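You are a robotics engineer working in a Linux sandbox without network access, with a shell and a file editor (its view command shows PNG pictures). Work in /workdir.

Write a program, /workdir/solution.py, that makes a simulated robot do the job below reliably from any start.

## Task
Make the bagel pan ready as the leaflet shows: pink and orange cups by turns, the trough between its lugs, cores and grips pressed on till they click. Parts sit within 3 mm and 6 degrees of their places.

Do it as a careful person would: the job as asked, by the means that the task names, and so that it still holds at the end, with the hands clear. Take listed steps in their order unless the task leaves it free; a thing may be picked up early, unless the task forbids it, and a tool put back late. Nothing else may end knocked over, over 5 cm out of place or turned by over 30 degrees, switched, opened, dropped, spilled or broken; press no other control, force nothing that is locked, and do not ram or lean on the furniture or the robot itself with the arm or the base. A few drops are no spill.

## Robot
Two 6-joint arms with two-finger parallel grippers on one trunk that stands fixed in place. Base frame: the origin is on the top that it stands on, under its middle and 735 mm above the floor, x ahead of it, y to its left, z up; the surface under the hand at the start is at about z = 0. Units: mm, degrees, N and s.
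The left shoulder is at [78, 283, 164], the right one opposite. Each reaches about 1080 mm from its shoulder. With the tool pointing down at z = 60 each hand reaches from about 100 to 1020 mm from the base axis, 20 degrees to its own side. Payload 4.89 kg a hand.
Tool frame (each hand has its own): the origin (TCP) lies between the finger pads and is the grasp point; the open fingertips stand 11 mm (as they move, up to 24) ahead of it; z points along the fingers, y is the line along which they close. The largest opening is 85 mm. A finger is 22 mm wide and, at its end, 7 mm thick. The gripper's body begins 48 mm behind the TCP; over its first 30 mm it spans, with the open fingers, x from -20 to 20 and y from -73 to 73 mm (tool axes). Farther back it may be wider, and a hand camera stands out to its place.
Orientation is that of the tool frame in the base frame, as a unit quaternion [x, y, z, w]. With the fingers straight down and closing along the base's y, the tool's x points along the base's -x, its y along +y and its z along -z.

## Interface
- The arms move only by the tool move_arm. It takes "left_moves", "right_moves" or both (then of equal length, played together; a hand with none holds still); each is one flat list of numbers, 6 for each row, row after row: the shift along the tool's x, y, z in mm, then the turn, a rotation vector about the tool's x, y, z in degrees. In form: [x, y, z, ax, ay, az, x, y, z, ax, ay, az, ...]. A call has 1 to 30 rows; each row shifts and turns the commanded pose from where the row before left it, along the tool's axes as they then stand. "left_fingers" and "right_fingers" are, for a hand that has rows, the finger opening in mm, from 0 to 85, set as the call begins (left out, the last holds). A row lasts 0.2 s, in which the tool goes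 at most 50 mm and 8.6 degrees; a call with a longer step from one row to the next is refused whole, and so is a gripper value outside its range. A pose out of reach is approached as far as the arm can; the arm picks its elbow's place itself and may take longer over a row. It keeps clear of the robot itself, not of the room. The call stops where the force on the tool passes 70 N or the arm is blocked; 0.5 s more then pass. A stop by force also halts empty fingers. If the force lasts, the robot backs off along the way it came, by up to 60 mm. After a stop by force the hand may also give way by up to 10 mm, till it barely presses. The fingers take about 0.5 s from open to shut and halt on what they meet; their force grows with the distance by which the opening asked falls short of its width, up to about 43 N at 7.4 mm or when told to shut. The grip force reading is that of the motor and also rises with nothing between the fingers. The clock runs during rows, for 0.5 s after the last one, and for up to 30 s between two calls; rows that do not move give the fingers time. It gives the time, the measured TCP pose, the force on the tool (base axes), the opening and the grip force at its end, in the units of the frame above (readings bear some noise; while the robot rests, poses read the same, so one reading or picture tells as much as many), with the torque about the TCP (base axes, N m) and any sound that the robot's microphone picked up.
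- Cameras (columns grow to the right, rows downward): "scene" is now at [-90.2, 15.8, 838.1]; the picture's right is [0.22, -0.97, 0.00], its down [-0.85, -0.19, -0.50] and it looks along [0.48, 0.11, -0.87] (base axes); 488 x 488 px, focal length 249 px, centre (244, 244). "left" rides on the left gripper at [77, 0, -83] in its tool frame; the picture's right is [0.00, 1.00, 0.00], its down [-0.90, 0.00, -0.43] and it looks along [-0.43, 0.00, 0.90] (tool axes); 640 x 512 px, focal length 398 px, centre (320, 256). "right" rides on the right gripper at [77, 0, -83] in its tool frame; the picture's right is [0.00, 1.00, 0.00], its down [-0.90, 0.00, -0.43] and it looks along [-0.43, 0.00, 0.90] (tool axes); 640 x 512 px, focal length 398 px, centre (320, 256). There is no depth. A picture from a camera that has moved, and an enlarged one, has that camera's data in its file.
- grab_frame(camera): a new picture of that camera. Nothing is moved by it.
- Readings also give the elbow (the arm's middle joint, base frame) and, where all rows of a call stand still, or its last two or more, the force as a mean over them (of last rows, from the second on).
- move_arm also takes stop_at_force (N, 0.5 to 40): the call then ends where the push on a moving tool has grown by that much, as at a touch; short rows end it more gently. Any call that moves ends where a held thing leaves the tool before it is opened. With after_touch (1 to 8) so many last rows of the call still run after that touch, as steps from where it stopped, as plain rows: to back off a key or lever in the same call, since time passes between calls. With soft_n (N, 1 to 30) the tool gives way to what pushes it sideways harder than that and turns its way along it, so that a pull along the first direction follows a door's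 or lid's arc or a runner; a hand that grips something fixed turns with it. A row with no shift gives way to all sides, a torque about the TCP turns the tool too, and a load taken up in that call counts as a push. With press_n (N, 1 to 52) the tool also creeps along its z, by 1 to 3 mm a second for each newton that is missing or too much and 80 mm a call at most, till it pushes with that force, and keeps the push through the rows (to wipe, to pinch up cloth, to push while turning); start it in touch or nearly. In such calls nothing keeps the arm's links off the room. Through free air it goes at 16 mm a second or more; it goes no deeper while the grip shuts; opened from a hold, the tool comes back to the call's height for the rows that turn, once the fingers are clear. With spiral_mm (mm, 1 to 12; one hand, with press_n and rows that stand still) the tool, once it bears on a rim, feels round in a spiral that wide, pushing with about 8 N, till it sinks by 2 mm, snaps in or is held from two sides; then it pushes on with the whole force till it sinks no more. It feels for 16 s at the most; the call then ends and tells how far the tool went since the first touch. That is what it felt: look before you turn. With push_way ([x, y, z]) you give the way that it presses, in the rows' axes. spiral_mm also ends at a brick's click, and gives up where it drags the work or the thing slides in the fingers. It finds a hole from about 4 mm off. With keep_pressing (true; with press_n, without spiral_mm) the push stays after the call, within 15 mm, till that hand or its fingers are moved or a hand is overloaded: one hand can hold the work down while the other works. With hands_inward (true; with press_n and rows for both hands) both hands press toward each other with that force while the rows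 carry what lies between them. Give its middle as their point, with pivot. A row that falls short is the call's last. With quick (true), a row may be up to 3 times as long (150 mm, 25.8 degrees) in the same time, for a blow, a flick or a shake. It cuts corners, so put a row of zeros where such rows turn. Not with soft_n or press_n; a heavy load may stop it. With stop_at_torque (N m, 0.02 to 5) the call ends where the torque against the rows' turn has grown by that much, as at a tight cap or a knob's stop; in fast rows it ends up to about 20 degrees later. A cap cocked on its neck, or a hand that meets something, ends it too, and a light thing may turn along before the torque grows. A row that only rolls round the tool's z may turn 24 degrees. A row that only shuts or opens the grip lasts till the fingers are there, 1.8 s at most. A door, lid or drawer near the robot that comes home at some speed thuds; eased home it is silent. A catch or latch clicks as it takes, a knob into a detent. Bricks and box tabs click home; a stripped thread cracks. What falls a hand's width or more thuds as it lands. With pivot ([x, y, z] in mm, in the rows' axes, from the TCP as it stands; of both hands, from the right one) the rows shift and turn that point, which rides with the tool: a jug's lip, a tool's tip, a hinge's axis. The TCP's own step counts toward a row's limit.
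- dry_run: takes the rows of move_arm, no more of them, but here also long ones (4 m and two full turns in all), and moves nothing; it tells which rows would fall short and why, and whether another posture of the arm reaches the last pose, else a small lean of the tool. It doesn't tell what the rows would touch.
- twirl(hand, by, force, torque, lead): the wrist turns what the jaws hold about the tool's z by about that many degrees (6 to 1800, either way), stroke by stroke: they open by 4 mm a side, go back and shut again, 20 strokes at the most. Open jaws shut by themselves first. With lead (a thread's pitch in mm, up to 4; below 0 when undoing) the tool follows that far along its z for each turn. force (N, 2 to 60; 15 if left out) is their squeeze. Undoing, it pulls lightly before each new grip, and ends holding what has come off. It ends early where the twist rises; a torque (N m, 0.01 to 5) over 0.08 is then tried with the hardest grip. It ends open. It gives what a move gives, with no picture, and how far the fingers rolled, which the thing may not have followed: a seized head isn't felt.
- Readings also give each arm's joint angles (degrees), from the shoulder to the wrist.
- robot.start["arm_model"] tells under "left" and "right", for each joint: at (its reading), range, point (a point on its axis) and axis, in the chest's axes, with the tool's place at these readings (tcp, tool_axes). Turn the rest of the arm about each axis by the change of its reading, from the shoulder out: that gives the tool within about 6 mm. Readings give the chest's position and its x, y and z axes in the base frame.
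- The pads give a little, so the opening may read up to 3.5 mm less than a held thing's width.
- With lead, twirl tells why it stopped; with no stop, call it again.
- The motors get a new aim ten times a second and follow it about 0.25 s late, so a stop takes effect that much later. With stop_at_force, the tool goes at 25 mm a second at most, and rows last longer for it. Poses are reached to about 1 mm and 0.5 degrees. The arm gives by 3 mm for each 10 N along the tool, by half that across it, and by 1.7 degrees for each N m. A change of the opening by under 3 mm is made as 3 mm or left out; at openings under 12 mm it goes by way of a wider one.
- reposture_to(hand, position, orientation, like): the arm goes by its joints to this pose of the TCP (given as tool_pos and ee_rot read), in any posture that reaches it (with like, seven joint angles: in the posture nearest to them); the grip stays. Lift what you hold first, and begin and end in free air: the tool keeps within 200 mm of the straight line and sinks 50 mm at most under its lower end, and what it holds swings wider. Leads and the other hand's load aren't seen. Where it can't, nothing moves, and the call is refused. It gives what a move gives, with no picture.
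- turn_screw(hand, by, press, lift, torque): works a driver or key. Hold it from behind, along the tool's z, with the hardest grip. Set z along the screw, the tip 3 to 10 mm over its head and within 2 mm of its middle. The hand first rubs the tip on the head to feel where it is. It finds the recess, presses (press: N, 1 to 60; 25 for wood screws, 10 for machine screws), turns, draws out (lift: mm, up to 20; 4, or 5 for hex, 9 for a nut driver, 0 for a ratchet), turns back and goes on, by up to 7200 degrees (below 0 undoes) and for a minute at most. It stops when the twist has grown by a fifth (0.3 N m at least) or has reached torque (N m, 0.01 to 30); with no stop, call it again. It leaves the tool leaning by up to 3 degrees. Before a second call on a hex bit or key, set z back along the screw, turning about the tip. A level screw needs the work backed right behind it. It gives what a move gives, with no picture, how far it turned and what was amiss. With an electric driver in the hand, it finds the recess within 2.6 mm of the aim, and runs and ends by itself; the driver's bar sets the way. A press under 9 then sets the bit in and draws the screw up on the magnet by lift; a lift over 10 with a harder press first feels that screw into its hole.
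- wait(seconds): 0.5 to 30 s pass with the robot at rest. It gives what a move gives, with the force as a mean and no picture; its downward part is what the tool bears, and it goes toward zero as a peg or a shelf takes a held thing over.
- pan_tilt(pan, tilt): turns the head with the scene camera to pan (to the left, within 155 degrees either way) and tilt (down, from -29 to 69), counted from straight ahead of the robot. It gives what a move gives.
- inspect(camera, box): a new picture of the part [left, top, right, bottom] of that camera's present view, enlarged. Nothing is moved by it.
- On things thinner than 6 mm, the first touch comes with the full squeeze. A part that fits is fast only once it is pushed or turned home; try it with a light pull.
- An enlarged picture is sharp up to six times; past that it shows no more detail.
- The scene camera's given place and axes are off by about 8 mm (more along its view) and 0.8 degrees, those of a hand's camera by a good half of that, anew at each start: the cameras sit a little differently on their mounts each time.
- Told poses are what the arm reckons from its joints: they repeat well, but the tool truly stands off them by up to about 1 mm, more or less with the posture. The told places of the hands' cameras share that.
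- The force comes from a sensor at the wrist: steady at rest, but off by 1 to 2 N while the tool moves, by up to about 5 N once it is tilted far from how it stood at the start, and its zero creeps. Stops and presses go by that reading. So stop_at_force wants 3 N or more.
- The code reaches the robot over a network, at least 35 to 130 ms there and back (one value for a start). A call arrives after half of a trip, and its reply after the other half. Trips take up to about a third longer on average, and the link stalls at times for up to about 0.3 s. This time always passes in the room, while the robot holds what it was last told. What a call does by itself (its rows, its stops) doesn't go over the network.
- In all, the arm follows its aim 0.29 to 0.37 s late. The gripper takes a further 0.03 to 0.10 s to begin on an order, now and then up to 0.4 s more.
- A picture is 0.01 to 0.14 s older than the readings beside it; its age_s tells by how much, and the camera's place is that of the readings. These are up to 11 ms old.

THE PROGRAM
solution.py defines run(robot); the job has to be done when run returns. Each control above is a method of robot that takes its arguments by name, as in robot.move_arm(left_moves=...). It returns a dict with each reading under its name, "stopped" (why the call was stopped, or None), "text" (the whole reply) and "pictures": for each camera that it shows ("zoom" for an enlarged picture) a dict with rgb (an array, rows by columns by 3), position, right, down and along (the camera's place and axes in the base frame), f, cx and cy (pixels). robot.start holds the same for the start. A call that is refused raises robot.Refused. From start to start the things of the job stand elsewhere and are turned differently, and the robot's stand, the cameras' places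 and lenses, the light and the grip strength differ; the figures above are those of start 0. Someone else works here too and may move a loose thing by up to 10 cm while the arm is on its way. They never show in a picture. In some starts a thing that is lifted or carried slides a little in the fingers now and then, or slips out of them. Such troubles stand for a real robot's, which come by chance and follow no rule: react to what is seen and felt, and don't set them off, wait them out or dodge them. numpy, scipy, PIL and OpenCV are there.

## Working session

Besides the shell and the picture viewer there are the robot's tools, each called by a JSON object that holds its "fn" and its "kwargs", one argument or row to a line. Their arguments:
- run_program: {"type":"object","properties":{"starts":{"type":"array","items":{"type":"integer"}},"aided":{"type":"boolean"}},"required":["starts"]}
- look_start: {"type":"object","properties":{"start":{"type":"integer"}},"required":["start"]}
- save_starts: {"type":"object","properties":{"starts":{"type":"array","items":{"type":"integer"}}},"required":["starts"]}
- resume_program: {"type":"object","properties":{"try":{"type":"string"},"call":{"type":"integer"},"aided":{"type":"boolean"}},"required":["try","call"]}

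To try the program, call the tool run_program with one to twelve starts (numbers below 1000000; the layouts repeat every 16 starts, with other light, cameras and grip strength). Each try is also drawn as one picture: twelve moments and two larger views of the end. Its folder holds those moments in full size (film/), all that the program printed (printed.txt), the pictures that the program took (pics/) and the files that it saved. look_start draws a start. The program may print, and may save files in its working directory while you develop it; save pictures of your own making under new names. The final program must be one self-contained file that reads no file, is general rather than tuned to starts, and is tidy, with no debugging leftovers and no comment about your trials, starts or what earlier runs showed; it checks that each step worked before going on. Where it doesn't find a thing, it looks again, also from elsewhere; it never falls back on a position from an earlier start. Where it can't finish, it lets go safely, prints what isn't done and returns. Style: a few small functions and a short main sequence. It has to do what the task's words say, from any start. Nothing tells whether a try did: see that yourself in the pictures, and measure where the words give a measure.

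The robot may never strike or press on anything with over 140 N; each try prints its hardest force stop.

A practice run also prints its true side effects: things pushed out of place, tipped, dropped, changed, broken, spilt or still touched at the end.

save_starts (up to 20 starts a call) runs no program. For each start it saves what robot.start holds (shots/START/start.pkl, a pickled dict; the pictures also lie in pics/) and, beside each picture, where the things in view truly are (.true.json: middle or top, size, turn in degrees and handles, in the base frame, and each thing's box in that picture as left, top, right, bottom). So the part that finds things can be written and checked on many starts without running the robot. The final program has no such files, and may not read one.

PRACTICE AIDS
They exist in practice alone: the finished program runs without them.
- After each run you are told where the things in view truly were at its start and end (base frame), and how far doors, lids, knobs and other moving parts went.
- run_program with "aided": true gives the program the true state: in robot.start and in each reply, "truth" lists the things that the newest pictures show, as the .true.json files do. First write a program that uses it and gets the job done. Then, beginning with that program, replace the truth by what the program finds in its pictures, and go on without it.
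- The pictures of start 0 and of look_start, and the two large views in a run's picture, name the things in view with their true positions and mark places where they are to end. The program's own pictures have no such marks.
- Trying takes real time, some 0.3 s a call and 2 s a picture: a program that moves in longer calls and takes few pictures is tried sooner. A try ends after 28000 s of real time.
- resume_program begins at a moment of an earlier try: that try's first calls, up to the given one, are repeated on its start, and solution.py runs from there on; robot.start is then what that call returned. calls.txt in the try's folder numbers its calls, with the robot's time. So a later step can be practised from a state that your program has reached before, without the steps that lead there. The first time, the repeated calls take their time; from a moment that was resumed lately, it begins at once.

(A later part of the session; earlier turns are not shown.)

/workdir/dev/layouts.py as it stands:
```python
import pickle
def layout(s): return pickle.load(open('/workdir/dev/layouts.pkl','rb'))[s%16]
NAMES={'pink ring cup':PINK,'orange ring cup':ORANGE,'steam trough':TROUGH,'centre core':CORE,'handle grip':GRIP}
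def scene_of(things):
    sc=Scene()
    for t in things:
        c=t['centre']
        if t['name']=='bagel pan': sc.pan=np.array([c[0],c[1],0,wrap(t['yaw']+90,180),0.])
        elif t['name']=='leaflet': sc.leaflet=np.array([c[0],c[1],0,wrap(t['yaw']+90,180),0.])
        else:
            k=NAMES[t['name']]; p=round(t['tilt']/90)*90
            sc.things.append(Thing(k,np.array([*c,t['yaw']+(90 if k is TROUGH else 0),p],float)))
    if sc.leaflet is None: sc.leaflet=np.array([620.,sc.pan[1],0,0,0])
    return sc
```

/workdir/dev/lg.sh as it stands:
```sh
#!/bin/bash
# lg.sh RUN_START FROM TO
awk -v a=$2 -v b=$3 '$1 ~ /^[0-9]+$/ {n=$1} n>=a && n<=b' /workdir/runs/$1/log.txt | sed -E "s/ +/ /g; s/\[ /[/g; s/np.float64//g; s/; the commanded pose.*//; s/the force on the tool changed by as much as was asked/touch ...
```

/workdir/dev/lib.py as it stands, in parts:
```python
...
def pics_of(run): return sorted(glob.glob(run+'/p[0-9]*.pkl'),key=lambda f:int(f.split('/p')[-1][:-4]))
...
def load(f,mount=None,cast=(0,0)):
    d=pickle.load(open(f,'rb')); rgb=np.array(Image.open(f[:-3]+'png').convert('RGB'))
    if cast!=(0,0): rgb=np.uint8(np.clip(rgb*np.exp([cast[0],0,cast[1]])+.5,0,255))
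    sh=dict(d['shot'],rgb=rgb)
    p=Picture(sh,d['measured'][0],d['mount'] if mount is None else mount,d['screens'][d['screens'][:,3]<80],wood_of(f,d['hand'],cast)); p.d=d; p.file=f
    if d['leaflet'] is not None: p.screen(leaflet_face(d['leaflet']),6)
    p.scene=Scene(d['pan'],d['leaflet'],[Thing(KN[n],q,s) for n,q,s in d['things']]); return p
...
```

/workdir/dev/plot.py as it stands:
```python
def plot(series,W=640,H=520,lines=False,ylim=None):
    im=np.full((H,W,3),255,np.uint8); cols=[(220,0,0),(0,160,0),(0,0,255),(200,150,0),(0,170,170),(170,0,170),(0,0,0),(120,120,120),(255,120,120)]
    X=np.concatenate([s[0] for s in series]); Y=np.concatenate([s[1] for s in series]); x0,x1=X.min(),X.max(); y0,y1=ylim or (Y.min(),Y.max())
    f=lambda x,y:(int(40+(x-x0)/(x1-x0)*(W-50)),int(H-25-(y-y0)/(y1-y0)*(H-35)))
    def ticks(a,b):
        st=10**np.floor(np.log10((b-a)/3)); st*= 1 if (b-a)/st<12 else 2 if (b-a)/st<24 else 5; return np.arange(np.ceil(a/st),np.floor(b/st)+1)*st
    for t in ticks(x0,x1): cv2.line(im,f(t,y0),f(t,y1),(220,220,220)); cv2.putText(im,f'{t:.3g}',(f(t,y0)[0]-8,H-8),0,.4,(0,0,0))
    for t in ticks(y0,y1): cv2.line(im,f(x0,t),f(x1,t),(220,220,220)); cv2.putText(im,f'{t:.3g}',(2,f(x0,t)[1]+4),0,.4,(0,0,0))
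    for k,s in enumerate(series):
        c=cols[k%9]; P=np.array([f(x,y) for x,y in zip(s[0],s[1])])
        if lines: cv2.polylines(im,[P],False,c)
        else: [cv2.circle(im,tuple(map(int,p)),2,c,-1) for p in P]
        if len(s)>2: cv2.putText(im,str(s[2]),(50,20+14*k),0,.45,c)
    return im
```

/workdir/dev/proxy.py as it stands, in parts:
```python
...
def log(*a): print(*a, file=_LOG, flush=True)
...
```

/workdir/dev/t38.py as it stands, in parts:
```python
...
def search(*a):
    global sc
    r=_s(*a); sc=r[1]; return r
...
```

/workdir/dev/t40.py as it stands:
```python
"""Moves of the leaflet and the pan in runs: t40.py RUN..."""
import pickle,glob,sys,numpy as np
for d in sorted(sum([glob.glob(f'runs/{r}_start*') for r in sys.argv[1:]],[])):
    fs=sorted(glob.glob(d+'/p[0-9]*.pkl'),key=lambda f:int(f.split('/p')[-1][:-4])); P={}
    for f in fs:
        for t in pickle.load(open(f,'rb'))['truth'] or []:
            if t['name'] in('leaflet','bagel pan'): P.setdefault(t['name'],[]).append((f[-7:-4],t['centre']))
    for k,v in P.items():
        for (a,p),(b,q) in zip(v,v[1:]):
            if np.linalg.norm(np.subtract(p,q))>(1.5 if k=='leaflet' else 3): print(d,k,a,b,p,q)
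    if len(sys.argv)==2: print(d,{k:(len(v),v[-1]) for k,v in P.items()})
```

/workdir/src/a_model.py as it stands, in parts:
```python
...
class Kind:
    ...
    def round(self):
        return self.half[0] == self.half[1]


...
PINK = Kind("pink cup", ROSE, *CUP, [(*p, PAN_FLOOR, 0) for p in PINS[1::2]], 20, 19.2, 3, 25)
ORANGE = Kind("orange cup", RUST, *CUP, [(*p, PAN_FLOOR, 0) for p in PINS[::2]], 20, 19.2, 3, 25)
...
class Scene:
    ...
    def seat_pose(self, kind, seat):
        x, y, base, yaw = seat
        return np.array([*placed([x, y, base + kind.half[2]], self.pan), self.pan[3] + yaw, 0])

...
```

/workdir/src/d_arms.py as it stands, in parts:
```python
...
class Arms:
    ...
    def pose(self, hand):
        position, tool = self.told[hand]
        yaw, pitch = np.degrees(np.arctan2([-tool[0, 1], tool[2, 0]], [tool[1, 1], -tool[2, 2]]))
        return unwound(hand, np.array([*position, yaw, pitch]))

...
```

{"fn": "run_program", "kwargs": {
  "starts": [180,181,182,183,185,187,188,191,192,193,194,195],
  "aided": true
}}

```text
start 180: the program ran to its end; ended at 561 s after 395 calls; force stops 0; side effects: none; picture: runs/042_start180/film.png
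truly, at the start (base frame, mm): bagel pan middle [322.0, 64.0, 20.0], turned -80.0 degrees; pink ring cup middle [249.0, 292.0, 12.0], turned -89.0 degrees; orange ring cup middle [341.0, 288.0, 12.0], turned -83.0 degrees; pink ring cup middle [398.0, 390.0, 12.0], turned -90.0 degrees; orange ring cup middle [240.0, 388.0, 12.0], turned -102.0 degrees; pink ring cup middle [458.0, 286.0, 12.0], turned -99.0 degrees; orange ring cup middle [567.0, 386.0, 12.0], turned -94.0 degrees; steam trough middle [416.0, -225.0, 12.0], turned -96.0 degrees; centre core middle [476.0, -178.0, 17.0], turned -91.0 degrees; handle grip middle [589.0, -175.0, 13.0], turned -115.0 degrees; handle grip middle [488.0, -280.0, 13.0], turned -63.0 degrees; leaflet middle [610.0, 79.0, 133.0], turned -89.0 degrees
truly, at the end (base frame, mm): bagel pan middle [322.0, 64.0, 20.0], turned -80.0 degrees; pink ring cup middle [248.0, 140.0, 16.0], turned -91.0 degrees; orange ring cup middle [365.0, 162.0, 16.0], turned -95.0 degrees; pink ring cup middle [279.0, -33.0, 16.0], turned -92.0 degrees; orange ring cup middle [263.0, 53.0, 16.0], turned -101.0 degrees; pink ring cup middle [381.0, 75.0, 16.0], turned -102.0 degrees; orange ring cup middle [397.0, -12.0, 16.0], turned -109.0 degrees; steam trough middle [322.0, 65.0, 16.0], turned -80.0 degrees; centre core middle [247.0, 140.0, 26.0], turned 121.0 degrees; centre core middle [365.0, 161.0, 26.0], turned -53.0 degrees; centre core middle [381.0, 75.0, 26.0], turned -106.0 degrees; handle grip middle [348.0, -80.0, 35.0], turned -79.0 degrees; handle grip middle [296.0, 208.0, 35.0], turned -80.0 degrees; leaflet middle [610.0, 79.0, 133.0], turned -89.0 degrees

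start 181: the program ran to its end; ended at 591 s after 405 calls; force stops 0; side effects: none; picture: runs/042_start181/film.png
truly, at the start (base frame, mm): bagel pan middle [277.0, -45.0, 20.0], turned -86.0 degrees; pink ring cup middle [198.0, 170.0, 12.0], turned -63.0 degrees; orange ring cup middle [334.0, 187.0, 12.0], turned -101.0 degrees; pink ring cup middle [354.0, 304.0, 12.0], turned -72.0 degrees; orange ring cup middle [257.0, 305.0, 12.0], turned -115.0 degrees; pink ring cup middle [425.0, 184.0, 12.0], turned 73.0 degrees; orange ring cup middle [453.0, 291.0, 12.0], turned -71.0 degrees; steam trough middle [366.0, -366.0, 12.0], turned -72.0 degrees; handle grip middle [479.0, -296.0, 13.0], turned -96.0 degrees; handle grip middle [479.0, -363.0, 13.0], turned -116.0 degrees; leaflet middle [592.0, -27.0, 133.0], turned -90.0 degrees
truly, at the end (base frame, mm): bagel pan middle [277.0, -45.0, 20.0], turned -86.0 degrees; pink ring cup middle [210.0, 38.0, 16.0], turned -74.0 degrees; orange ring cup middle [330.0, 47.0, 16.0], turned -124.0 degrees; pink ring cup middle [224.0, -137.0, 16.0], turned -73.0 degrees; orange ring cup middle [217.0, -49.0, 16.0], turned -85.0 degrees; pink ring cup middle [336.0, -40.0, 16.0], turned 69.0 degrees; orange ring cup middle [343.0, -128.0, 16.0], turned -44.0 degrees; steam trough middle [276.0, -44.0, 16.0], turned -86.0 degrees; centre core middle [343.0, -128.0, 26.0], turned -71.0 degrees; centre core middle [210.0, 38.0, 26.0], turned -78.0 degrees; handle grip middle [288.0, -191.0, 35.0], turned -86.0 degrees; handle grip middle [266.0, 101.0, 35.0], turned -86.0 degrees

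start 182: the program ran to its end; ended at 578 s after 390 calls; force stops 0; side effects: none; picture: runs/042_start182/film.png
truly, at the start (base frame, mm): bagel pan middle [364.0, 105.0, 20.0], turned -80.0 degrees; orange ring cup middle [313.0, 338.0, 12.0], turned -90.0 degrees; pink ring cup middle [394.0, 427.0, 12.0], turned -89.0 degrees; pink ring cup middle [480.0, 322.0, 12.0], turned -97.0 degrees; orange ring cup middle [498.0, 418.0, 12.0], turned -116.0 degrees; steam trough middle [420.0, -151.0, 12.0], turned -72.0 degrees; centre core middle [170.0, 1.0, 10.0], turned -70.0 degrees; centre core middle [223.0, -174.0, 10.0], turned 97.0 degrees; handle grip middle [502.0, -169.0, 13.0], turned -94.0 degrees; handle grip middle [527.0, -253.0, 13.0], turned -88.0 degrees; leaflet middle [635.0, 144.0, 133.0], turned -90.0 degrees
truly, at the end (base frame, mm): bagel pan middle [364.0, 105.0, 20.0], turned -80.0 degrees; pink ring cup middle [291.0, 182.0, 16.0], turned -39.0 degrees; orange ring cup middle [408.0, 202.0, 16.0], turned -51.0 degrees; pink ring cup middle [320.0, 8.0, 16.0], turned -91.0 degrees; orange ring cup middle [305.0, 95.0, 16.0], turned 156.0 degrees; pink ring cup middle [423.0, 115.0, 16.0], turned -100.0 degrees; orange ring cup middle [438.0, 29.0, 16.0], turned -133.0 degrees; steam trough middle [364.0, 105.0, 16.0], turned -80.0 degrees; centre core middle [305.0, 95.0, 26.0], turned 35.0 degrees; centre core middle [290.0, 182.0, 26.0], turned -51.0 degrees; handle grip middle [389.0, -39.0, 35.0], turned -80.0 degrees; handle grip middle [340.0, 249.0, 35.0], turned -80.0 degrees; leaflet middle [635.0, 144.0, 133.0], turned -90.0 degrees

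start 183: the program ran to its end; ended at 630 s after 421 calls; force stops 0; side effects: none; picture: runs/042_start183/film.png
truly, at the start (base frame, mm): bagel pan middle [394.0, 45.0, 20.0], turned -87.0 degrees; pink ring cup middle [277.0, 254.0, 12.0], turned -95.0 degrees; orange ring cup middle [364.0, 274.0, 12.0], turned -90.0 degrees; pink ring cup middle [395.0, 422.0, 12.0], turned -81.0 degrees; orange ring cup middle [176.0, 314.0, 12.0], turned -70.0 degrees; pink ring cup middle [460.0, 268.0, 12.0], turned -84.0 degrees; orange ring cup middle [485.0, 405.0, 12.0], turned -99.0 degrees; steam trough middle [415.0, -208.0, 12.0], turned -83.0 degrees; centre core middle [373.0, -356.0, 10.0], turned 82.0 degrees; centre core middle [292.0, -297.0, 10.0], turned -13.0 degrees; handle grip middle [572.0, -194.0, 9.0], turned -13.0 degrees; handle grip middle [457.0, -318.0, 13.0], turned -84.0 degrees; leaflet middle [619.0, 92.0, 133.0], turned -90.0 degrees
truly, at the end (base frame, mm): bagel pan middle [394.0, 44.0, 20.0], turned -87.0 degrees; pink ring cup middle [330.0, 129.0, 16.0], turned -109.0 degrees; orange ring cup middle [450.0, 135.0, 16.0], turned -116.0 degrees; pink ring cup middle [338.0, -46.0, 16.0], turned -50.0 degrees; orange ring cup middle [334.0, 42.0, 16.0], turned -57.0 degrees; pink ring cup middle [454.0, 47.0, 16.0], turned -84.0 degrees; orange ring cup middle [458.0, -41.0, 16.0], turned -72.0 degrees; steam trough middle [394.0, 45.0, 16.0], turned -88.0 degrees; centre core middle [458.0, -41.0, 26.0], turned -54.0 degrees; centre core middle [454.0, 47.0, 26.0], turned -66.0 degrees; handle grip middle [387.0, 191.0, 35.0], turned -87.0 degrees; handle grip middle [401.0, -102.0, 35.0], turned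 -87.0 degrees; leaflet middle [619.0, 92.0, 133.0], turned -90.0 degrees

start 185: the program ran to its end; ended at 619 s after 417 calls; force stops 0; side effects: none; picture: runs/042_start185/film.png
truly, at the start (base frame, mm): bagel pan middle [274.0, 105.0, 20.0], turned -81.0 degrees; orange ring cup middle [315.0, 325.0, 12.0], turned -97.0 degrees; pink ring cup middle [344.0, 444.0, 12.0], turned -75.0 degrees; pink ring cup middle [407.0, 328.0, 12.0], turned -29.0 degrees; orange ring cup middle [448.0, 456.0, 12.0], turned -84.0 degrees; steam trough middle [384.0, -210.0, 12.0], turned -96.0 degrees; centre core middle [179.0, -126.0, 17.0], turned -124.0 degrees; centre core middle [242.0, -223.0, 10.0], turned 103.0 degrees; centre core middle [189.0, -182.0, 17.0], turned -108.0 degrees; centre core middle [297.0, -291.0, 10.0], turned 128.0 degrees; handle grip middle [447.0, -76.0, 9.0], turned -16.0 degrees; handle grip middle [556.0, -133.0, 13.0], turned -106.0 degrees; leaflet middle [595.0, 177.0, 133.0], turned -89.0 degrees
truly, at the end (base frame, mm): bagel pan middle [274.0, 105.0, 20.0], turned -81.0 degrees; pink ring cup middle [201.0, 183.0, 16.0], turned -83.0 degrees; orange ring cup middle [319.0, 201.0, 16.0], turned -116.0 degrees; pink ring cup middle [228.0, 9.0, 16.0], turned -44.0 degrees; orange ring cup middle [215.0, 96.0, 16.0], turned 163.0 degrees; pink ring cup middle [333.0, 114.0, 16.0], turned -32.0 degrees; orange ring cup middle [347.0, 27.0, 16.0], turned -99.0 degrees; steam trough middle [275.0, 105.0, 16.0], turned -81.0 degrees; centre core middle [201.0, 183.0, 26.0], turned -48.0 degrees; centre core middle [347.0, 27.0, 26.0], turned -69.0 degrees; handle grip middle [251.0, 250.0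, 35.0], turned 99.0 degrees; handle grip middle [297.0, -40.0, 35.0], turned -81.0 degrees; leaflet middle [595.0, 177.0, 133.0], turned -89.0 degrees

start 187: the program ran to its end; ended at 671 s after 470 calls; force stops 0; side effects: none; picture: runs/042_start187/film.png
truly, at the start (base frame, mm): bagel pan middle [200.0, -46.0, 20.0], turned -90.0 degrees; pink ring cup middle [172.0, 178.0, 12.0], turned -114.0 degrees; orange ring cup middle [259.0, 179.0, 12.0], turned -90.0 degrees; pink ring cup middle [289.0, 284.0, 12.0], turned -97.0 degrees; orange ring cup middle [190.0, 305.0, 12.0], turned -65.0 degrees; pink ring cup middle [365.0, 113.0, 12.0], turned -68.0 degrees; orange ring cup middle [380.0, 325.0, 12.0], turned -70.0 degrees; steam trough middle [298.0, -355.0, 12.0], turned -96.0 degrees; centre core middle [69.0, -202.0, 10.0], turned -94.0 degrees; centre core middle [53.0, -273.0, 17.0], turned -112.0 degrees; handle grip middle [415.0, -285.0, 9.0], turned 16.0 degrees; handle grip middle [357.0, -225.0, 13.0], turned -89.0 degrees; leaflet middle [542.0, -5.0, 133.0], turned -89.0 degrees
truly, at the end (base frame, mm): bagel pan middle [200.0, -45.0, 20.0], turned -90.0 degrees; pink ring cup middle [140.0, 42.0, 16.0], turned -129.0 degrees; orange ring cup middle [259.0, 43.0, 16.0], turned -62.0 degrees; pink ring cup middle [141.0, -134.0, 16.0], turned -84.0 degrees; orange ring cup middle [140.0, -46.0, 16.0], turned -64.0 degrees; pink ring cup middle [260.0, -45.0, 16.0], turned -69.0 degrees; orange ring cup middle [261.0, -133.0, 16.0], turned -98.0 degrees; steam trough middle [201.0, -45.0, 16.0], turned -90.0 degrees; centre core middle [261.0, -133.0, 26.0], turned -96.0 degrees; handle grip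 middle [199.0, 101.0, 35.0], turned 91.0 degrees; handle grip middle [201.0, -192.0, 35.0], turned -90.0 degrees

start 188: the program ran to its end; ended at 652 s after 454 calls; force stops 0; side effects: none; picture: runs/042_start188/film.png
truly, at the start (base frame, mm): bagel pan middle [215.0, 83.0, 20.0], turned -88.0 degrees; orange ring cup middle [218.0, 286.0, 12.0], turned -99.0 degrees; pink ring cup middle [302.0, 395.0, 12.0], turned -98.0 degrees; pink ring cup middle [348.0, 293.0, 12.0], turned -89.0 degrees; orange ring cup middle [396.0, 433.0, 12.0], turned 160.0 degrees; steam trough middle [315.0, -203.0, 12.0], turned -96.0 degrees; centre core middle [131.0, -167.0, 10.0], turned -53.0 degrees; centre core middle [139.0, -252.0, 10.0], turned -116.0 degrees; centre core middle [213.0, -232.0, 17.0], turned -115.0 degrees; centre core middle [325.0, -114.0, 17.0], turned -95.0 degrees; centre core middle [195.0, -176.0, 17.0], turned -80.0 degrees; centre core middle [244.0, -329.0, 17.0], turned -115.0 degrees; handle grip middle [481.0, -168.0, 13.0], turned -114.0 degrees; handle grip middle [397.0, -216.0, 13.0], turned -98.0 degrees; leaflet middle [516.0, 116.0, 133.0], turned -89.0 degrees
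truly, at the end (base frame, mm): bagel pan middle [216.0, 83.0, 20.0], turned -88.0 degrees; pink ring cup middle [153.0, 168.0, 16.0], turned -99.0 degrees; orange ring cup middle [273.0, 173.0, 16.0], turned -12.0 degrees; pink ring cup middle [160.0, -8.0, 16.0], turned -79.0 degrees; orange ring cup middle [156.0, 80.0, 16.0], turned -115.0 degrees; pink ring cup middle [276.0, 85.0, 16.0], turned -92.0 degrees; orange ring cup middle [279.0, -3.0, 16.0], turned 131.0 degrees; steam trough middle [216.0, 82.0, 16.0], turned -88.0 degrees; centre core middle [156.0, 80.0, 26.0], turned 121.0 degrees; centre core middle [153.0, 168.0, 26.0], turned -122.0 degrees; centre core middle [273.0, 173.0, 26.0], turned -142.0 degrees; centre core middle [279.0, -3.0, 26.0], turned -96.0 degrees; centre core middle [276.0, 85.0, 26.0], turned -79.0 degrees; centre core middle [159.0, -8.0, 26.0], turned -108.0 degrees; handle grip middle [222.0, -64.0, 35.0], turned -88.0 degrees; handle grip middle [210.0, 229.0, 35.0], turned -88.0 degrees

start 191: the program ran to its end; ended at 684 s after 468 calls; force stops 0; side effects: none; picture: runs/042_start191/film.png
truly, at the start (base frame, mm): bagel pan middle [380.0, -27.0, 20.0], turned -92.0 degrees; pink ring cup middle [183.0, 88.0, 12.0], turned -88.0 degrees; orange ring cup middle [352.0, 177.0, 12.0], turned -90.0 degrees; pink ring cup middle [407.0, 309.0, 12.0], turned -95.0 degrees; orange ring cup middle [263.0, 317.0, 12.0], turned -120.0 degrees; pink ring cup middle [448.0, 181.0, 12.0], turned -88.0 degrees; orange ring cup middle [509.0, 278.0, 12.0], turned -95.0 degrees; steam trough middle [403.0, -355.0, 12.0], turned -93.0 degrees; centre core middle [412.0, -236.0, 10.0], turned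 -89.0 degrees; centre core middle [292.0, -213.0, 17.0], turned -89.0 degrees; centre core middle [256.0, -352.0, 10.0], turned -11.0 degrees; centre core middle [339.0, -214.0, 17.0], turned -97.0 degrees; centre core middle [343.0, -373.0, 17.0], turned -79.0 degrees; handle grip middle [483.0, -280.0, 13.0], turned -98.0 degrees; handle grip middle [579.0, -323.0, 9.0], turned -89.0 degrees; leaflet middle [621.0, -11.0, 133.0], turned -94.0 degrees
truly, at the end (base frame, mm): bagel pan middle [380.0, -26.0, 20.0], turned -92.0 degrees; pink ring cup middle [316.0, -112.0, 16.0], turned -104.0 degrees; orange ring cup middle [437.0, -116.0, 16.0], turned -52.0 degrees; pink ring cup middle [323.0, 64.0, 16.0], turned -98.0 degrees; orange ring cup middle [319.0, -24.0, 16.0], turned -150.0 degrees; pink ring cup middle [440.0, -29.0, 16.0], turned -90.0 degrees; orange ring cup middle [443.0, 59.0, 16.0], turned -68.0 degrees; steam trough middle [379.0, -27.0, 16.0], turned -92.0 degrees; centre core middle [323.0, 64.0, 26.0], turned 113.0 degrees; centre core middle [436.0, -117.0, 26.0], turned -84.0 degrees; centre core middle [440.0, -29.0, 26.0], turned -97.0 degrees; centre core middle [443.0, 59.0, 26.0], turned -74.0 degrees; centre core middle [316.0, -112.0, 26.0], turned -77.0 degrees; handle grip middle [385.0, 120.0, 35.0], turned -92.0 degrees; handle grip middle [374.0, -173.0, 35.0], turned 88.0 degrees

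start 192: the program ran to its end; ended at 569 s after 378 calls; force stops 0; side effects: none; picture: runs/042_start192/film.png
truly, at the start (base frame, mm): bagel pan middle [328.0, 120.0, 20.0], turned -89.0 degrees; pink ring cup middle [205.0, 333.0, 12.0], turned -88.0 degrees; orange ring cup middle [292.0, 346.0, 12.0], turned 108.0 degrees; pink ring cup middle [383.0, 471.0, 12.0], turned -90.0 degrees; pink ring cup middle [424.0, 325.0, 12.0], turned -93.0 degrees; orange ring cup middle [558.0, 445.0, 12.0], turned -92.0 degrees; steam trough middle [406.0, -175.0, 12.0], turned -80.0 degrees; centre core middle [304.0, -105.0, 17.0], turned -119.0 degrees; centre core middle [212.0, -107.0, 10.0], turned 176.0 degrees; centre core middle [183.0, -250.0, 17.0], turned -112.0 degrees; centre core middle [469.0, 1.0, 17.0], turned -114.0 degrees; centre core middle [286.0, -179.0, 17.0], turned -68.0 degrees; centre core middle [345.0, -126.0, 17.0], turned -87.0 degrees; handle grip middle [565.0, -137.0, 13.0], turned -69.0 degrees; handle grip middle [575.0, -196.0, 13.0], turned -99.0 degrees; leaflet middle [622.0, 121.0, 133.0], turned -95.0 degrees
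truly, at the end (base frame, mm): bagel pan middle [327.0, 120.0, 20.0], turned -89.0 degrees; pink ring cup middle [267.0, 207.0, 16.0], turned -104.0 degrees; orange ring cup middle [268.0, 120.0, 16.0], turned 132.0 degrees; pink ring cup middle [269.0, 32.0, 16.0], turned -91.0 degrees; orange ring cup middle [387.0, 209.0, 16.0], turned 105.0 degrees; pink ring cup middle [387.0, 121.0, 16.0], turned -96.0 degrees; orange ring cup middle [389.0, 34.0, 16.0], turned -61.0 degrees; steam trough middle [328.0, 121.0, 16.0], turned -89.0 degrees; centre core middle [388.0, 33.0, 26.0], turned -114.0 degrees; centre core middle [387.0, 121.0, 26.0], turned -91.0 degrees; handle grip middle [329.0, -26.0, 35.0], turned -90.0 degrees; handle grip middle [326.0, 267.0, 35.0], turned -89.0 degrees; leaflet middle [622.0, 121.0, 133.0], turned -95.0 degrees

start 193: the program ran to its end; ended at 581 s after 403 calls; force stops 0; side effects: none; picture: runs/042_start193/film.png
truly, at the start (base frame, mm): bagel pan middle [327.0, -30.0, 20.0], turned -85.0 degrees; pink ring cup middle [221.0, 185.0, 12.0], turned -72.0 degrees; orange ring cup middle [351.0, 175.0, 12.0], turned -87.0 degrees; pink ring cup middle [410.0, 287.0, 12.0], turned 9.0 degrees; orange ring cup middle [222.0, 305.0, 12.0], turned -104.0 degrees; pink ring cup middle [443.0, 179.0, 12.0], turned -79.0 degrees; orange ring cup middle [550.0, 300.0, 12.0], turned -171.0 degrees; steam trough middle [426.0, -294.0, 12.0], turned -82.0 degrees; centre core middle [215.0, -313.0, 10.0], turned -34.0 degrees; centre core middle [275.0, -325.0, 17.0], turned -91.0 degrees; centre core middle [266.0, -380.0, 10.0], turned -4.0 degrees; centre core middle [325.0, -316.0, 17.0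], turned -103.0 degrees; handle grip middle [500.0, -290.0, 13.0], turned -84.0 degrees; handle grip middle [534.0, -353.0, 9.0], turned 58.0 degrees; leaflet middle [624.0, -39.0, 133.0], turned -95.0 degrees
truly, at the end (base frame, mm): bagel pan middle [327.0, -30.0, 20.0], turned -85.0 degrees; pink ring cup middle [260.0, 53.0, 16.0], turned -89.0 degrees; orange ring cup middle [380.0, 62.0, 16.0], turned -76.0 degrees; pink ring cup middle [275.0, -123.0, 16.0], turned 8.0 degrees; orange ring cup middle [267.0, -35.0, 16.0], turned -105.0 degrees; pink ring cup middle [387.0, -26.0, 16.0], turned -78.0 degrees; orange ring cup middle [395.0, -113.0, 16.0], turned 169.0 degrees; steam trough middle [328.0, -30.0, 16.0], turned -85.0 degrees; centre core middle [394.0, -113.0, 26.0], turned -116.0 degrees; centre core middle [274.0, -123.0, 26.0], turned -105.0 degrees; centre core middle [380.0, 62.0, 26.0], turned -117.0 degrees; handle grip middle [339.0, -176.0, 35.0], turned -86.0 degrees; handle grip middle [316.0, 116.0, 35.0], turned 95.0 degrees

start 194: the program ran to its end; ended at 735 s after 511 calls; force stops 0; side effects: none; picture: runs/042_start194/film.png
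truly, at the start (base frame, mm): bagel pan middle [235.0, 30.0, 20.0], turned 12.0 degrees; pink ring cup middle [180.0, 229.0, 12.0], turned -83.0 degrees; orange ring cup middle [328.0, 239.0, 12.0], turned -94.0 degrees; pink ring cup middle [358.0, 345.0, 12.0], turned -87.0 degrees; orange ring cup middle [241.0, 367.0, 12.0], turned -101.0 degrees; pink ring cup middle [437.0, 224.0, 12.0], turned -85.0 degrees; orange ring cup middle [525.0, 277.0, 12.0], turned -104.0 degrees; steam trough middle [379.0, -269.0, 12.0], turned -90.0 degrees; handle grip middle [440.0, -208.0, 9.0], turned 161.0 degrees; handle grip middle [536.0, -299.0, 13.0], turned -91.0 degrees; leaflet middle [588.0, 0.0, 133.0], turned -90.0 degrees
truly, at the end (base frame, mm): bagel pan middle [236.0, 30.0, 20.0], turned 12.0 degrees; pink ring cup middle [137.0, 71.0, 16.0], turned -97.0 degrees; orange ring cup middle [223.0, 89.0, 16.0], turned -35.0 degrees; pink ring cup middle [248.0, -30.0, 16.0], turned -147.0 degrees; orange ring cup middle [162.0, -47.0, 16.0], turned -148.0 degrees; pink ring cup middle [309.0, 107.0, 16.0], turned -141.0 degrees; orange ring cup middle [334.0, -10.0, 16.0], turned -104.0 degrees; steam trough middle [235.0, 29.0, 16.0], turned -168.0 degrees; centre core middle [248.0, -29.0, 26.0], turned -84.0 degrees; centre core middle [223.0, 88.0, 26.0], turned -102.0 degrees; centre core middle [137.0, 70.0, 26.0], turned 115.0 degrees; centre core middle [309.0, 106.0, 26.0], turned -111.0 degrees; centre core middle [334.0, -11.0, 26.0], turned -112.0 degrees; centre core middle [162.0, -47.0, 26.0], turned -129.0 degrees; handle grip middle [92.0, 0.0, 35.0], turned -168.0 degrees; handle grip middle [379.0, 60.0, 35.0], turned -168.0 degrees

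start 195: the program ran to its end; ended at 749 s after 498 calls; force stops 0; side effects: none; picture: runs/042_start195/film.png
truly, at the start (base frame, mm): bagel pan middle [238.0, 3.0, 20.0], turned -88.0 degrees; pink ring cup middle [57.0, 247.0, 12.0], turned -102.0 degrees; orange ring cup middle [175.0, 230.0, 12.0], turned 22.0 degrees; pink ring cup middle [250.0, 325.0, 12.0], turned -99.0 degrees; orange ring cup middle [153.0, 329.0, 12.0], turned -85.0 degrees; pink ring cup middle [318.0, 221.0, 12.0], turned -100.0 degrees; orange ring cup middle [376.0, 344.0, 12.0], turned -101.0 degrees; steam trough middle [264.0, -281.0, 12.0], turned -97.0 degrees; centre core middle [-4.0, -84.0, 10.0], turned 80.0 degrees; centre core middle [41.0, -167.0, 10.0], turned 170.0 degrees; centre core middle [100.0, -231.0, 17.0], turned -129.0 degrees; centre core middle [148.0, -262.0, 17.0], turned -102.0 degrees; handle grip middle [268.0, -181.0, 13.0], turned -106.0 degrees; handle grip middle [442.0, -213.0, 13.0], turned -58.0 degrees; leaflet middle [469.0, 42.0, 133.0], turned -90.0 degrees
truly, at the end (base frame, mm): bagel pan middle [238.0, 4.0, 20.0], turned -88.0 degrees; pink ring cup middle [175.0, 90.0, 16.0], turned -42.0 degrees; orange ring cup middle [295.0, 94.0, 16.0], turned 9.0 degrees; pink ring cup middle [182.0, -87.0, 16.0], turned -85.0 degrees; orange ring cup middle [179.0, 1.0, 16.0], turned -102.0 degrees; pink ring cup middle [299.0, 6.0, 16.0], turned -82.0 degrees; orange ring cup middle [302.0, -82.0, 16.0], turned -53.0 degrees; steam trough middle [239.0, 4.0, 16.0], turned -88.0 degrees; centre core middle [179.0, 1.0, 26.0], turned 88.0 degrees; centre core middle [295.0, 94.0, 26.0], turned 1.0 degrees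; centre core middle [175.0, 89.0, 26.0], turned -49.0 degrees; centre core middle [302.0, -82.0, 26.0], turned -160.0 degrees; centre core middle [298.0, 6.0, 26.0], turned -117.0 degrees; centre core middle [182.0, -87.0, 26.0], turned 81.0 degrees; handle grip middle [244.0, -143.0, 35.0], turned -88.0 degrees; handle grip middle [233.0, 150.0, 35.0], turned 92.0 degrees
```

```bash
cd /workdir; cat dev/summ.sh; dev/summ.sh 042 | cut -c1-400; python3 dev/t40.py 042 042x; grep -l "leant\|pop\b\|thud" runs/042_*/log.txt; cat runs/042_*/printed.txt
```

```text
#!/bin/bash
# usage: summ.sh RUN
for d in /workdir/runs/$1_start*; do python3 - $d <<'PY'
import sys,re
d=sys.argv[1]; out=''
for l in open(d+'/log.txt'):
    if l.startswith('MOVE'): out+=' | '+l.split()[1][0]+l.split(' [')[0].split()[-1][0].upper()+('' if 'None' not in l else '*')
    elif l.startswith('insert'): out+=' %.0f'%float(re.findall(r'\[(.*?)\]',l)[0].split()[2])
    elif l.startswith('touch'): out+=' t%.0f'%float(re.findall(r'\[(.*?)\]',l)[0].split()[2])
    elif l.startswith('TROUBLE '): out+=' {'+l[8:60].strip()+'}'
    elif 'heard' in l: out+=' '+re.findall(r'heard: (\w+)',l)[0].replace('snap','!')
    elif l.startswith('DROPPED'): out+=' DROP'
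    elif l.startswith('real'): out+=' '+l.strip()
    if 'left the tool' in l and l[0].isdigit(): out+=' LOST@'+l.split()[0]
print(d.split('/')[-1],out)
PY
done
042_start180  | tR 0 | pL 17 | pL 18 | pL 17 | oL {the orange cup is not where it was} | oL 17 | oL 17 | oL 17 | cR ! 0 | cR ! 1 | cR ! 0 | cR ! -0 | cR ! 0 | cR* | cR* | cR ! 0 | gR ! -0 | gR ! -0 real 1143 cpu 41
042_start181  | tR 3 {the trough has slid in the fingers, or something is} | tR 6 0 | pL 18 | pL 18 | pL 17 | oL 17 | oL 17 | oL 18 | cR ! 0 | cR ! 0 | cR ! -0 | cR ! -0 | cR ! -0 | cR* | cR ! 2 | gR ! -0 | gR ! 2 real 1080 cpu 37
042_start182  | tR -0 | pL 19 | pL 18 | pL 18 | oL 17 | oL 17 | oL 18 | cR ! 0 | cR ! 0 | cR ! 0 | cR ! 0 | cL* | cR ! -1 | cR* | cR ! 0 | gR ! -0 | gR 16 ! -0 real 1075 cpu 35
042_start183  | tR -0 | pL 18 | pL 17 | pL 18 | oL 18 | oL 18 | oL 17 | cR ! 0 | cR ! 0 | cR ! 0 | cR ! 0 | cR* | cR ! 1 | cR* | cR ! 0 | gR ! 0 | gR* | gR* | gR ! -0 real 1124 cpu 39
042_start185  | tR -0 | pL 18 | pL 17 | pL 17 | oL 17 | oL 18 | oL 17 | cR ! 0 | cR ! 0 | cR ! 0 | cR ! 0 | cR* | cR ! 0 | cR* | cR ! -0 | gR ! 0 | gR* | gR* | gR ! -0 real 1140 cpu 41
042_start187  | tR 7 7 7 0 | pL 17 | pL 17 | pL 17 | oL 17 | oL 17 | oL 17 | cR ! 0 | cR ! -2 | cR ! -0 | cR ! -1 | cR* | cR* | cR ! 0 | cR* | cR* | cR ! 1 | gR ! -0 | gL* | gR ! 0 real 1180 cpu 44
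042_start188  | tR LOST@55 {a part could not be carried to its place} | tR -0 | pL 18 | pL 18 | pL* | pL 17 | oL 17 | oL 18 | oL 18 | cR ! 0 | cR ! 0 | cR ! 0 | cR ! 0 | cR* | cR* | cR ! 0 | cR* | cR* | cR ! -0 | gR ! 3 | gL ! -1 real 1180 cpu 44
042_start191  | tR 6 6 0 | pL 18 | pL 18 | pL 18 | oL 17 | oL 18 | oL 18 | cR ! 0 | cR ! 0 | cR ! 0 | cR {the core is not where it was} | cR* | cR ! -0 | cR* | cR ! 0 | cR* | cR* | cR ! 0 | gR ! -0 | gR* | gR* | gR ! -0 real 1197 cpu 47
042_start192  | tR 7 6 7 0 | pL 19 | pL 17 | pL 17 | oL 18 | oL 17 | oL 18 | cL ! 0 | cR ! 1 | cR ! 0 | cR ! -0 | cR ! 0 | cR* | cR ! 1 | gR ! 0 | gR ! -0 real 1146 cpu 38
042_start193  | tR 7 0 | pL 17 | pL 18 | pL 17 | oL 18 | oL 18 | oL 17 | cR ! -0 | cR ! 0 | cR ! -0 | cR ! 0 | cR* | cR ! -1 | cR* | cR ! -0 | gR ! 0 | gR* | gR ! 0 real 1156 cpu 41
042_start194  | tR {the trough has slid in the fingers, or something is} | tR 3 {the trough has slid in the fingers, or something is} | tR 0 | pL 17 | pL 18 | pL 17 | oL 18 | oL 17 | oL 17 | cR ! 0 | cR ! 0 | cR ! 0 | cR ! -0 | cR ! -0 | cR* {the fingers did not get hold of the core} | cR* | cR ! 0 | gR LOST@398 {stopped in row 5 (right hand): the held thing left t} | gR ! -0 | gR* | gL* | gR* | g
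042_start195  | tR 7 0 | pL {the pink cup is not where it was} | pL 17 | pL 17 | pL 18 | oL 17 | oL 17 | oL* | oL 17 | cR ! 0 | cR ! -0 | cR* | cR ! 1 | cR* | cR ! 0 | cR* | cR* | cR ! 1 | cR* | cR* | cR ! 1 | gR ! 0 | gR ! -0 real 1397 cpu 55
```

```bash
cd /workdir && cat > dev/t41.py <<'E'
"""True end state against the seats: t41.py RUN..."""
exec(open('/workdir/dev/lib.py').read())
for d in sorted(sum([glob.glob(f'runs/{r}_start*') for r in sys.argv[1:]],[])):
    T=pickle.load(open(pics_of(d)[-1],'rb'))['truth']; sc=scene_of(T); worst=0; n=0; msg=''
    for t in sc.things:
        e=min((np.linalg.norm(sc.seat_pose(t.kind,s)[:3]-t.pose[:3]),s) for s in (t.kind.seats if t.kind not in (PINK,ORANGE) else PINK.seats+ORANGE.seats)); worst=max(worst,e[0]); n+=1
        if t.pose[2]!={'core':26,'grip':35}.get(t.kind.name,16): msg+=f' {t.kind.name} z{t.pose[2]}'
    print(d,n,round(worst,1),msg)
E
python3 dev/t41.py 042; for s in 181 194; do dev/lg.sh 042_start$s 48 100 210 | grep -v "^seated\|{f: 85" | sed -n '1,46p'; echo; done
```

```text
runs/042_start180 15 1.2 
runs/042_start181 15 1.4 
runs/042_start182 15 1.6 
runs/042_start183 15 1.5 
runs/042_start185 15 1.0 
runs/042_start187 15 1.6 
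runs/042_start188 15 1.3 
runs/042_start191 15 1.5 
runs/042_start192 15 2.0 
runs/042_start193 15 1.8 
runs/042_start194 15 1.4 
runs/042_start195 15 1.5 
49 look right [483.6 -346.52 229.51 45.01 25.03] handle grip [479.0, -363.0, 13.0] yaw -116.0 tilt 0 rel [-78.29 -8.33 202.4 ]
52 look right [59.44 -157.07 229.24 75.05 24.95] centre core [189.0, -302.0, 17.0] yaw -92.0 tilt 0 rel [7.34 -161.56 237.43]
THINGS [('pink cup', array([353.27, 304.23, 12. , 0.29, 0. ])), ('pink cup', array([428.11, 186.12, 12. , 4.92, 0. ])), ('orange cup', array([336.59, 189.12, 12. , 8.75, 0. ])), ('orange cup', array([452.19, 29
55 t81.0 right n21 {f: 39.0} [367.3, -367.3, 88.1] F [0.3, 0.3, 0.0] w 38.6 0.0
MOVE trough right [367.45 -366.9 12. 18.63 0. ] [367.45 -366.9 33.63 -71.37 0. ] -> [277.45 -44.49 16. 4.18 0. ] [277.45 -44.49 37.63 -85.82 0. ] (0, 0, 4.0, 0) 11
56 look right [367.41 -367.02 87.77 -71.42 0.03] steam trough [366.0, -366.0, 12.0] yaw -72.0 tilt 0 rel [1.52 -0.73 76.1 ]
57 t82.7 right n2 {} [366.1, -367.1, 88.0] F [0.3, 0.3, -0.1] w 38.6 0.0
58 t85.9 right n12 {stop: 7} [366.2, -367.1, 34.2] F [0.8, 0.1, 0.0] w 38.6 0.1
59 t87.4 right n3 {f: 0.0} [366.2, -367.1, 34.4] F [1.2, -0.1, 0.4] w 28.1 37.9
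60 t88.9 right n3 {f: 0.0} [366.2, -367.1, 34.4] F [0.9, -0.3, 0.2] w 28.1 38.0
61 t90.5 right n4 {} [366.0, -367.0, 88.9] F [0.7, 0.1, -0.7] w 28.1 38.0
63 t93.3 right n10 {} [277.4, -44.9, 87.7] F [0.6, -0.4, -0.5] w 28.1 37.7
64 look right [277.46 -44.87 88.19 -85.81 -0.03] steam trough [277.0, -45.0, 62.0] yaw -86.0 tilt 0 rel [-0.03 -0.51 25.7 ]
65 t96.3 right n9 {stop: 7} [277.8, -44.8, 49.8] F [0.6, 0.0, 0.0] w 28.1 38.5
66 t98.6 right n13 {stop: 4} [277.9, -44.3, 41.4] F [0.1, -0.5, 0.7] w 28.1 37.6 stopped in row 8 : touch
insert trough (0, 0) [0.57 0.56 3. 0.01 -0.01] False
67 t99.7 right n2 {} [277.8, -44.8, 50.6] F [0.7, -0.4, -0.6] w 28.1 38.2
68 t100.9 right n2 {stop: 7} [277.1, -43.7, 50.3] F [0.7, -0.5, -0.7] w 28.1 38.2
69 t102.3 right n13 {stop: 4} [277.1, -43.5, 48.4] F [0.5, -0.3, 0.2] w 28.1 37.5 stopped in row 4 : touch
TROUBLE the trough has slid in the fingers, or something is in its way
70 t103.8 right n4 {} [276.7, -44.3, 87.8] F [0.6, 0.7, -1.0] w 28.1 37.5
72 t106.9 right n11 {} [369.8, -425.8, 88.7] F [-0.1, 0.5, -0.8] w 28.1 37.7
73 look right [370.07 -425.46 88.49 -60.03 0.03] steam trough [369.0, -425.0, 64.0] yaw -60.0 tilt 0 rel [1.05 -0.27 24.7 ]
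74 t112.0 right n22 {stop: 4} [370.6, -425.8, 37.0] F [0.8, -0.2, 1.7] w 28.1 38.0 stopped in row 20 : touch
75 t113.6 right n3 {f: 35.0} [370.6, -425.8, 37.0] F [0.4, -0.3, 0.8] w 34.7 0.1
76 t115.1 right n4 {} [369.7, -425.6, 88.2] F [0.6, 0.3, -0.6] w 34.7 0.1
78 look right [370.33 -425.74 88.34 -60.16 0.04] steam trough [370.0, -425.0, 12.0] yaw -60.0 tilt 0 rel [0.55 0.4 76.2 ]
81 look right [346.56 -44.56 179.58 0. 24.99] bagel pan [277.0, -45.0, 20.0] yaw -86.0 tilt 0 rel [-4.81 -0.3 172.92]
refind [277.56 -44.95 0. 4.17 0. ] True
84 t124.3 right n11 {f: 39.0} [369.4, -425.5, 88.2] F [0.3, 0.3, -0.1] w 38.6 0.1
MOVE trough right [369.85 -425.39 12. 29.85 0. ] [369.85 -425.39 33.63 -60.15 0. ] -> [277.56 -44.95 16. 4.17 0. ] [277.56 -44.95 37.63 -85.83 0. ] (0, 0, 4.0, 0) 11
85 look right [369.72 -425.43 87.8 -60.18 -0.04] steam trough [370.0, -425.0, 12.0] yaw -60.0 tilt 0 rel [0.32 0.48 76.2 ]
86 t126.0 right n2 {} [369.5, -425.6, 88.2] F [0.5, 0.3, -0.2] w 38.6 0.0
87 t129.2 right n12 {stop: 7} [369.8, -425.6, 33.9] F [-0.1, -0.1, 0.6] w 38.6 0.0
88 t130.7 right n3 {f: 0.0} [369.9, -425.6, 34.1] F [-0.1, -0.3, 0.9] w 28.1 37.5
89 t132.1 right n3 {f: 0.0} [369.9, -425.6, 34.1] F [0.0, -0.4, 0.6] w 28.1 37.5
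90 t133.6 right n4 {} [369.5, -425.3, 88.3] F [0.4, -0.2, -0.9] w 28.1 37.9
92 t136.7 right n11 {} [276.8, -45.2, 87.3] F [0.7, -0.4, -1.0] w 28.1 37.8
93 look right [277.33 -45.08 87.86 -85.79 -0.05] steam trough [276.0, -46.0, 65.0] yaw -86.0 tilt 0 rel [-0.67 -0.92 22.3 ]
94 t139.6 right n9 {stop: 7} [277.2, -45.7, 49.6] F [0.1, -0.1, -0.3] w 28.1 37.3
95 t141.3 right n13 {stop: 4} [277.3, -45.6, 44.6] F [1.0, 0.1, 0.5] w 28.1 37.4 stopped in row 6 : touch
insert trough (0, 0) [-0.06 -0.56 6.5 0.1 -0.17] False
96 t142.5 right n2 {} [277.0, -45.7, 50.5] F [0.7, 0.4, -0.7] w 28.1 38.2
97 t143.7 right n2 {stop: 7} [277.2, -43.7, 50.2] F [0.9, -0.1, -1.0] w 28.1 37.9
98 t146.4 right n13 {stop: 4} [277.4, -43.6, 38.2] F [0.6, 0.4, 0.8] w 28.1 37.4 stopped in row 11 : touch
insert trough (0, 1.3) [0.04 1.44 0.1 0.1 -0.07] True

49 t69.4 right n14 {f: 39.0} [378.1, -271.4, 88.1] F [-0.3, -0.6, 0.5] w 38.8 0.0
MOVE trough right [378.87 -270.84 12. 0.12 0. ] [378.87 -270.84 33.63 90.12 0. ] -> [235.26 28.72 16. -78.27 0. ] [235.26 28.72 37.63 11.73 0. ] (0, 0, 4.0, 0) 11
50 look right [378.64 -271. 87.77 90.08 0.05] steam trough [379.0, -269.0, 12.0] yaw -90.0 tilt 0 rel [-2.62 -1.12 76.09]
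51 t71.0 right n2 {} [378.0, -271.2, 88.0] F [-0.3, -0.4, 0.2] w 38.8 0.0
52 t74.1 right n12 {stop: 7} [378.4, -271.2, 33.8] F [-0.2, -0.7, 0.6] w 38.8 0.0
53 t75.7 right n3 {f: 0.0} [378.2, -271.2, 33.9] F [-0.2, -0.8, 1.0] w 28.0 24.0
54 t77.0 right n3 {f: 0.0} [378.2, -271.2, 33.9] F [-0.2, -0.7, 1.1] w 28.0 24.0
55 t78.6 right n4 {} [377.9, -271.0, 88.0] F [-0.4, -0.1, -0.5] w 28.0 24.0
57 t81.8 right n12 {} [234.7, 29.2, 87.3] F [0.6, -0.7, -0.7] w 28.0 23.5
58 look right [234.7 28.78 87.72 11.72 0. ] steam trough [236.0, 30.0, 62.0] yaw -168.0 tilt 0 rel [-1.44 0.52 25.3 ]
59 t84.7 right n9 {stop: 7} [234.8, 28.4, 50.1] F [-0.2, -0.3, -0.1] w 28.0 23.2
60 t85.9 right n13 {stop: 4} [235.0, 28.6, 48.9] F [0.0, -0.8, 0.6] w 28.0 23.7 stopped in row 3 : touch
TROUBLE the trough has slid in the fingers, or something is in its way
61 t87.2 right n3 {} [234.8, 28.3, 87.7] F [-0.2, -0.8, -0.9] w 28.0 23.8
63 t90.3 right n11 {} [343.7, -325.2, 87.9] F [0.3, 0.0, -0.4] w 28.0 23.8
64 look right [344.21 -325.06 87.9 -0. 0.03] steam trough [346.0, -325.0, 62.0] yaw -180.0 tilt 0 rel [-2.35 0.1 25.9 ]
65 t95.2 right n22 {stop: 4} [344.4, -325.2, 38.2] F [0.7, -0.6, -0.4] w 28.0 23.6 stopped in row 20 : touch
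66 t96.8 right n3 {f: 35.0} [344.3, -325.1, 38.0] F [0.3, -0.6, 0.0] w 35.2 0.1
67 t98.3 right n4 {} [344.0, -325.4, 87.8] F [0.0, -0.3, 0.5] w 35.2 0.0
69 look right [344.28 -325.26 87.87 -0. 0.08] steam trough [347.0, -325.0, 12.0] yaw -180.0 tilt 0 rel [-3. 0.85 75.8 ]
72 look right [304.71 28.84 179.46 0.01 24.91] bagel pan [235.0, 30.0, 20.0] yaw 12.0 tilt 0 rel [-3.35 1.48 172.82]
refind [235.23 28.82 0. -78.27 0. ] True
75 t107.2 right n11 {f: 39.0} [345.2, -326.1, 87.2] F [-0.1, 0.1, 0.4] w 39.5 0.1
MOVE trough right [345.46 -325.69 12. -89.97 0. ] [345.46 -325.69 33.63 0.03 0. ] -> [235.23 28.82 16. -78.27 0. ] [235.23 28.82 37.63 11.73 0. ] (0, 0, 4.0, 0) 3
76 look right [345.38 -325.81 87.5 0.02 -0.03] steam trough [347.0, -325.0, 12.0] yaw -180.0 tilt 0 rel [-1.65 1.25 75.2 ]
77 t108.8 right n2 {} [345.3, -326.1, 87.2] F [-0.5, 0.0, 0.5] w 39.5 0.1
78 t112.0 right n12 {stop: 7} [345.1, -325.5, 33.7] F [0.1, -1.0, 0.6] w 39.5 0.1
79 t113.5 right n3 {f: 0.0} [345.1, -325.5, 33.8] F [-0.1, -1.2, 0.9] w 28.0 24.2
80 t114.8 right n3 {f: 0.0} [345.1, -325.5, 33.8] F [-0.2, -1.2, 0.7] w 28.0 23.6
81 t116.4 right n4 {} [344.5, -325.3, 88.1] F [0.0, -0.5, -0.6] w 28.0 23.9
83 t119.4 right n11 {} [234.8, 28.9, 88.2] F [-0.6, -0.8, -0.2] w 28.0 24.2
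84 look right [235.11 28.84 87.92 11.69 0.03] steam trough [236.0, 30.0, 64.0] yaw -168.0 tilt 1 rel [-1.43 0.74 24.2 ]
85 t122.3 right n9 {stop: 7} [235.4, 28.7, 50.2] F [-0.1, -0.7, -0.2] w 28.0 24.0
86 t124.9 right n13 {stop: 4} [235.5, 29.1, 40.6] F [0.1, -0.1, 1.4] w 28.0 23.8 stopped in row 10 : touch
insert trough (0, 0) [0.27 0.26 2.8 -0.15 -0.14] False
87 t126.1 right n2 {} [235.4, 28.9, 49.4] F [0.2, -0.5, -0.7] w 28.0 23.4
88 t127.2 right n2 {stop: 7} [236.5, 28.9, 49.5] F [-0.5, -0.6, -1.1] w 28.0 23.1
89 t128.6 right n13 {stop: 4} [236.4, 29.1, 47.5] F [-0.6, -0.8, 0.3] w 28.0 24.5 stopped in row 4 : touch
TROUBLE the trough has slid in the fingers, or something is in its way
90 t130.1 right n4 {} [236.5, 28.9, 87.6] F [-0.4, -0.6, -0.6] w 28.0 23.4
92 t133.2 right n11 {} [343.8, -325.6, 87.3] F [-0.5, -0.2, -1.0] w 28.0 23.4
93 look right [344.65 -325.18 87.65 -0. 0.03] steam trough [345.0, -325.0, 63.0] yaw -180.0 tilt 0 rel [-1.25 0.5 24.3 ]
94 t138.0 right n21 {stop: 4} [344.5, -325.7, 36.4] F [-0.2, -0.4, 1.5] w 28.0 23.8 stopped in row 19 : touch
95 t139.5 right n3 {f: 35.0} [344.5, -325.7, 36.4] F [-0.1, -0.7, 0.2] w 35.2 0.1
96 t141.1 right n4 {} [343.7, -325.5, 87.5] F [0.1, -0.7, -0.4] w 35.2 0.0
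98 look right [344.26 -325.64 87.71 -0. 0.11] steam trough [346.0, -325.0, 12.0] yaw -180.0 tilt 0 rel [-2.45 0.8 75.39]
```

```bash
cd /workdir && cat > /tmp/a.py <<'E'
import glob,re
from collections import Counter,defaultdict
C=defaultdict(Counter)
for f in sorted(glob.glob('runs/03[1-9]_*/log.txt')+glob.glob('runs/042_*/log.txt')):
    kind=None; seat=None
    for l in open(f):
        if l.startswith('MOVE'): kind=l.split()[1]; seat='None' not in l
        m=re.match(r"(\d+) t\S+ (\w+) n(\d+) \{'stop_at_force': (\d+)\}",l)
        if m and int(m[4])<=8:
            r=re.search(r'stopped in row (\d+)',l); n=int(m[3])
            key=(kind if kind!='pink' else 'orange',m[2],int(m[4]),'long' if n>=17 and m[4]=='4' else '')
            C[key][int(r[1]) if r else 0]+=1
            if r and m[4]=='4' and (int(r[1])<=4 or n>=17 and int(r[1])<n-6): print(f[5:17],m[1],kind,m[2],n,r[1])
for k in sorted(C): print(k,sorted(C[k].items()))
E
python3 /tmp/a.py
```

```text
039_start179 81 trough right 13 4
042_start181 69 trough right 13 4
042_start194 60 trough right 13 3
042_start194 89 trough right 13 4Traceback (most recent call last):
  File "/tmp/a.py", line 14, in <module>
    for k in sorted(C): print(k,sorted(C[k].items()))
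             ~~~~~~^^^
TypeError: '<' not supported between instances of 'NoneType' and 'str'
```

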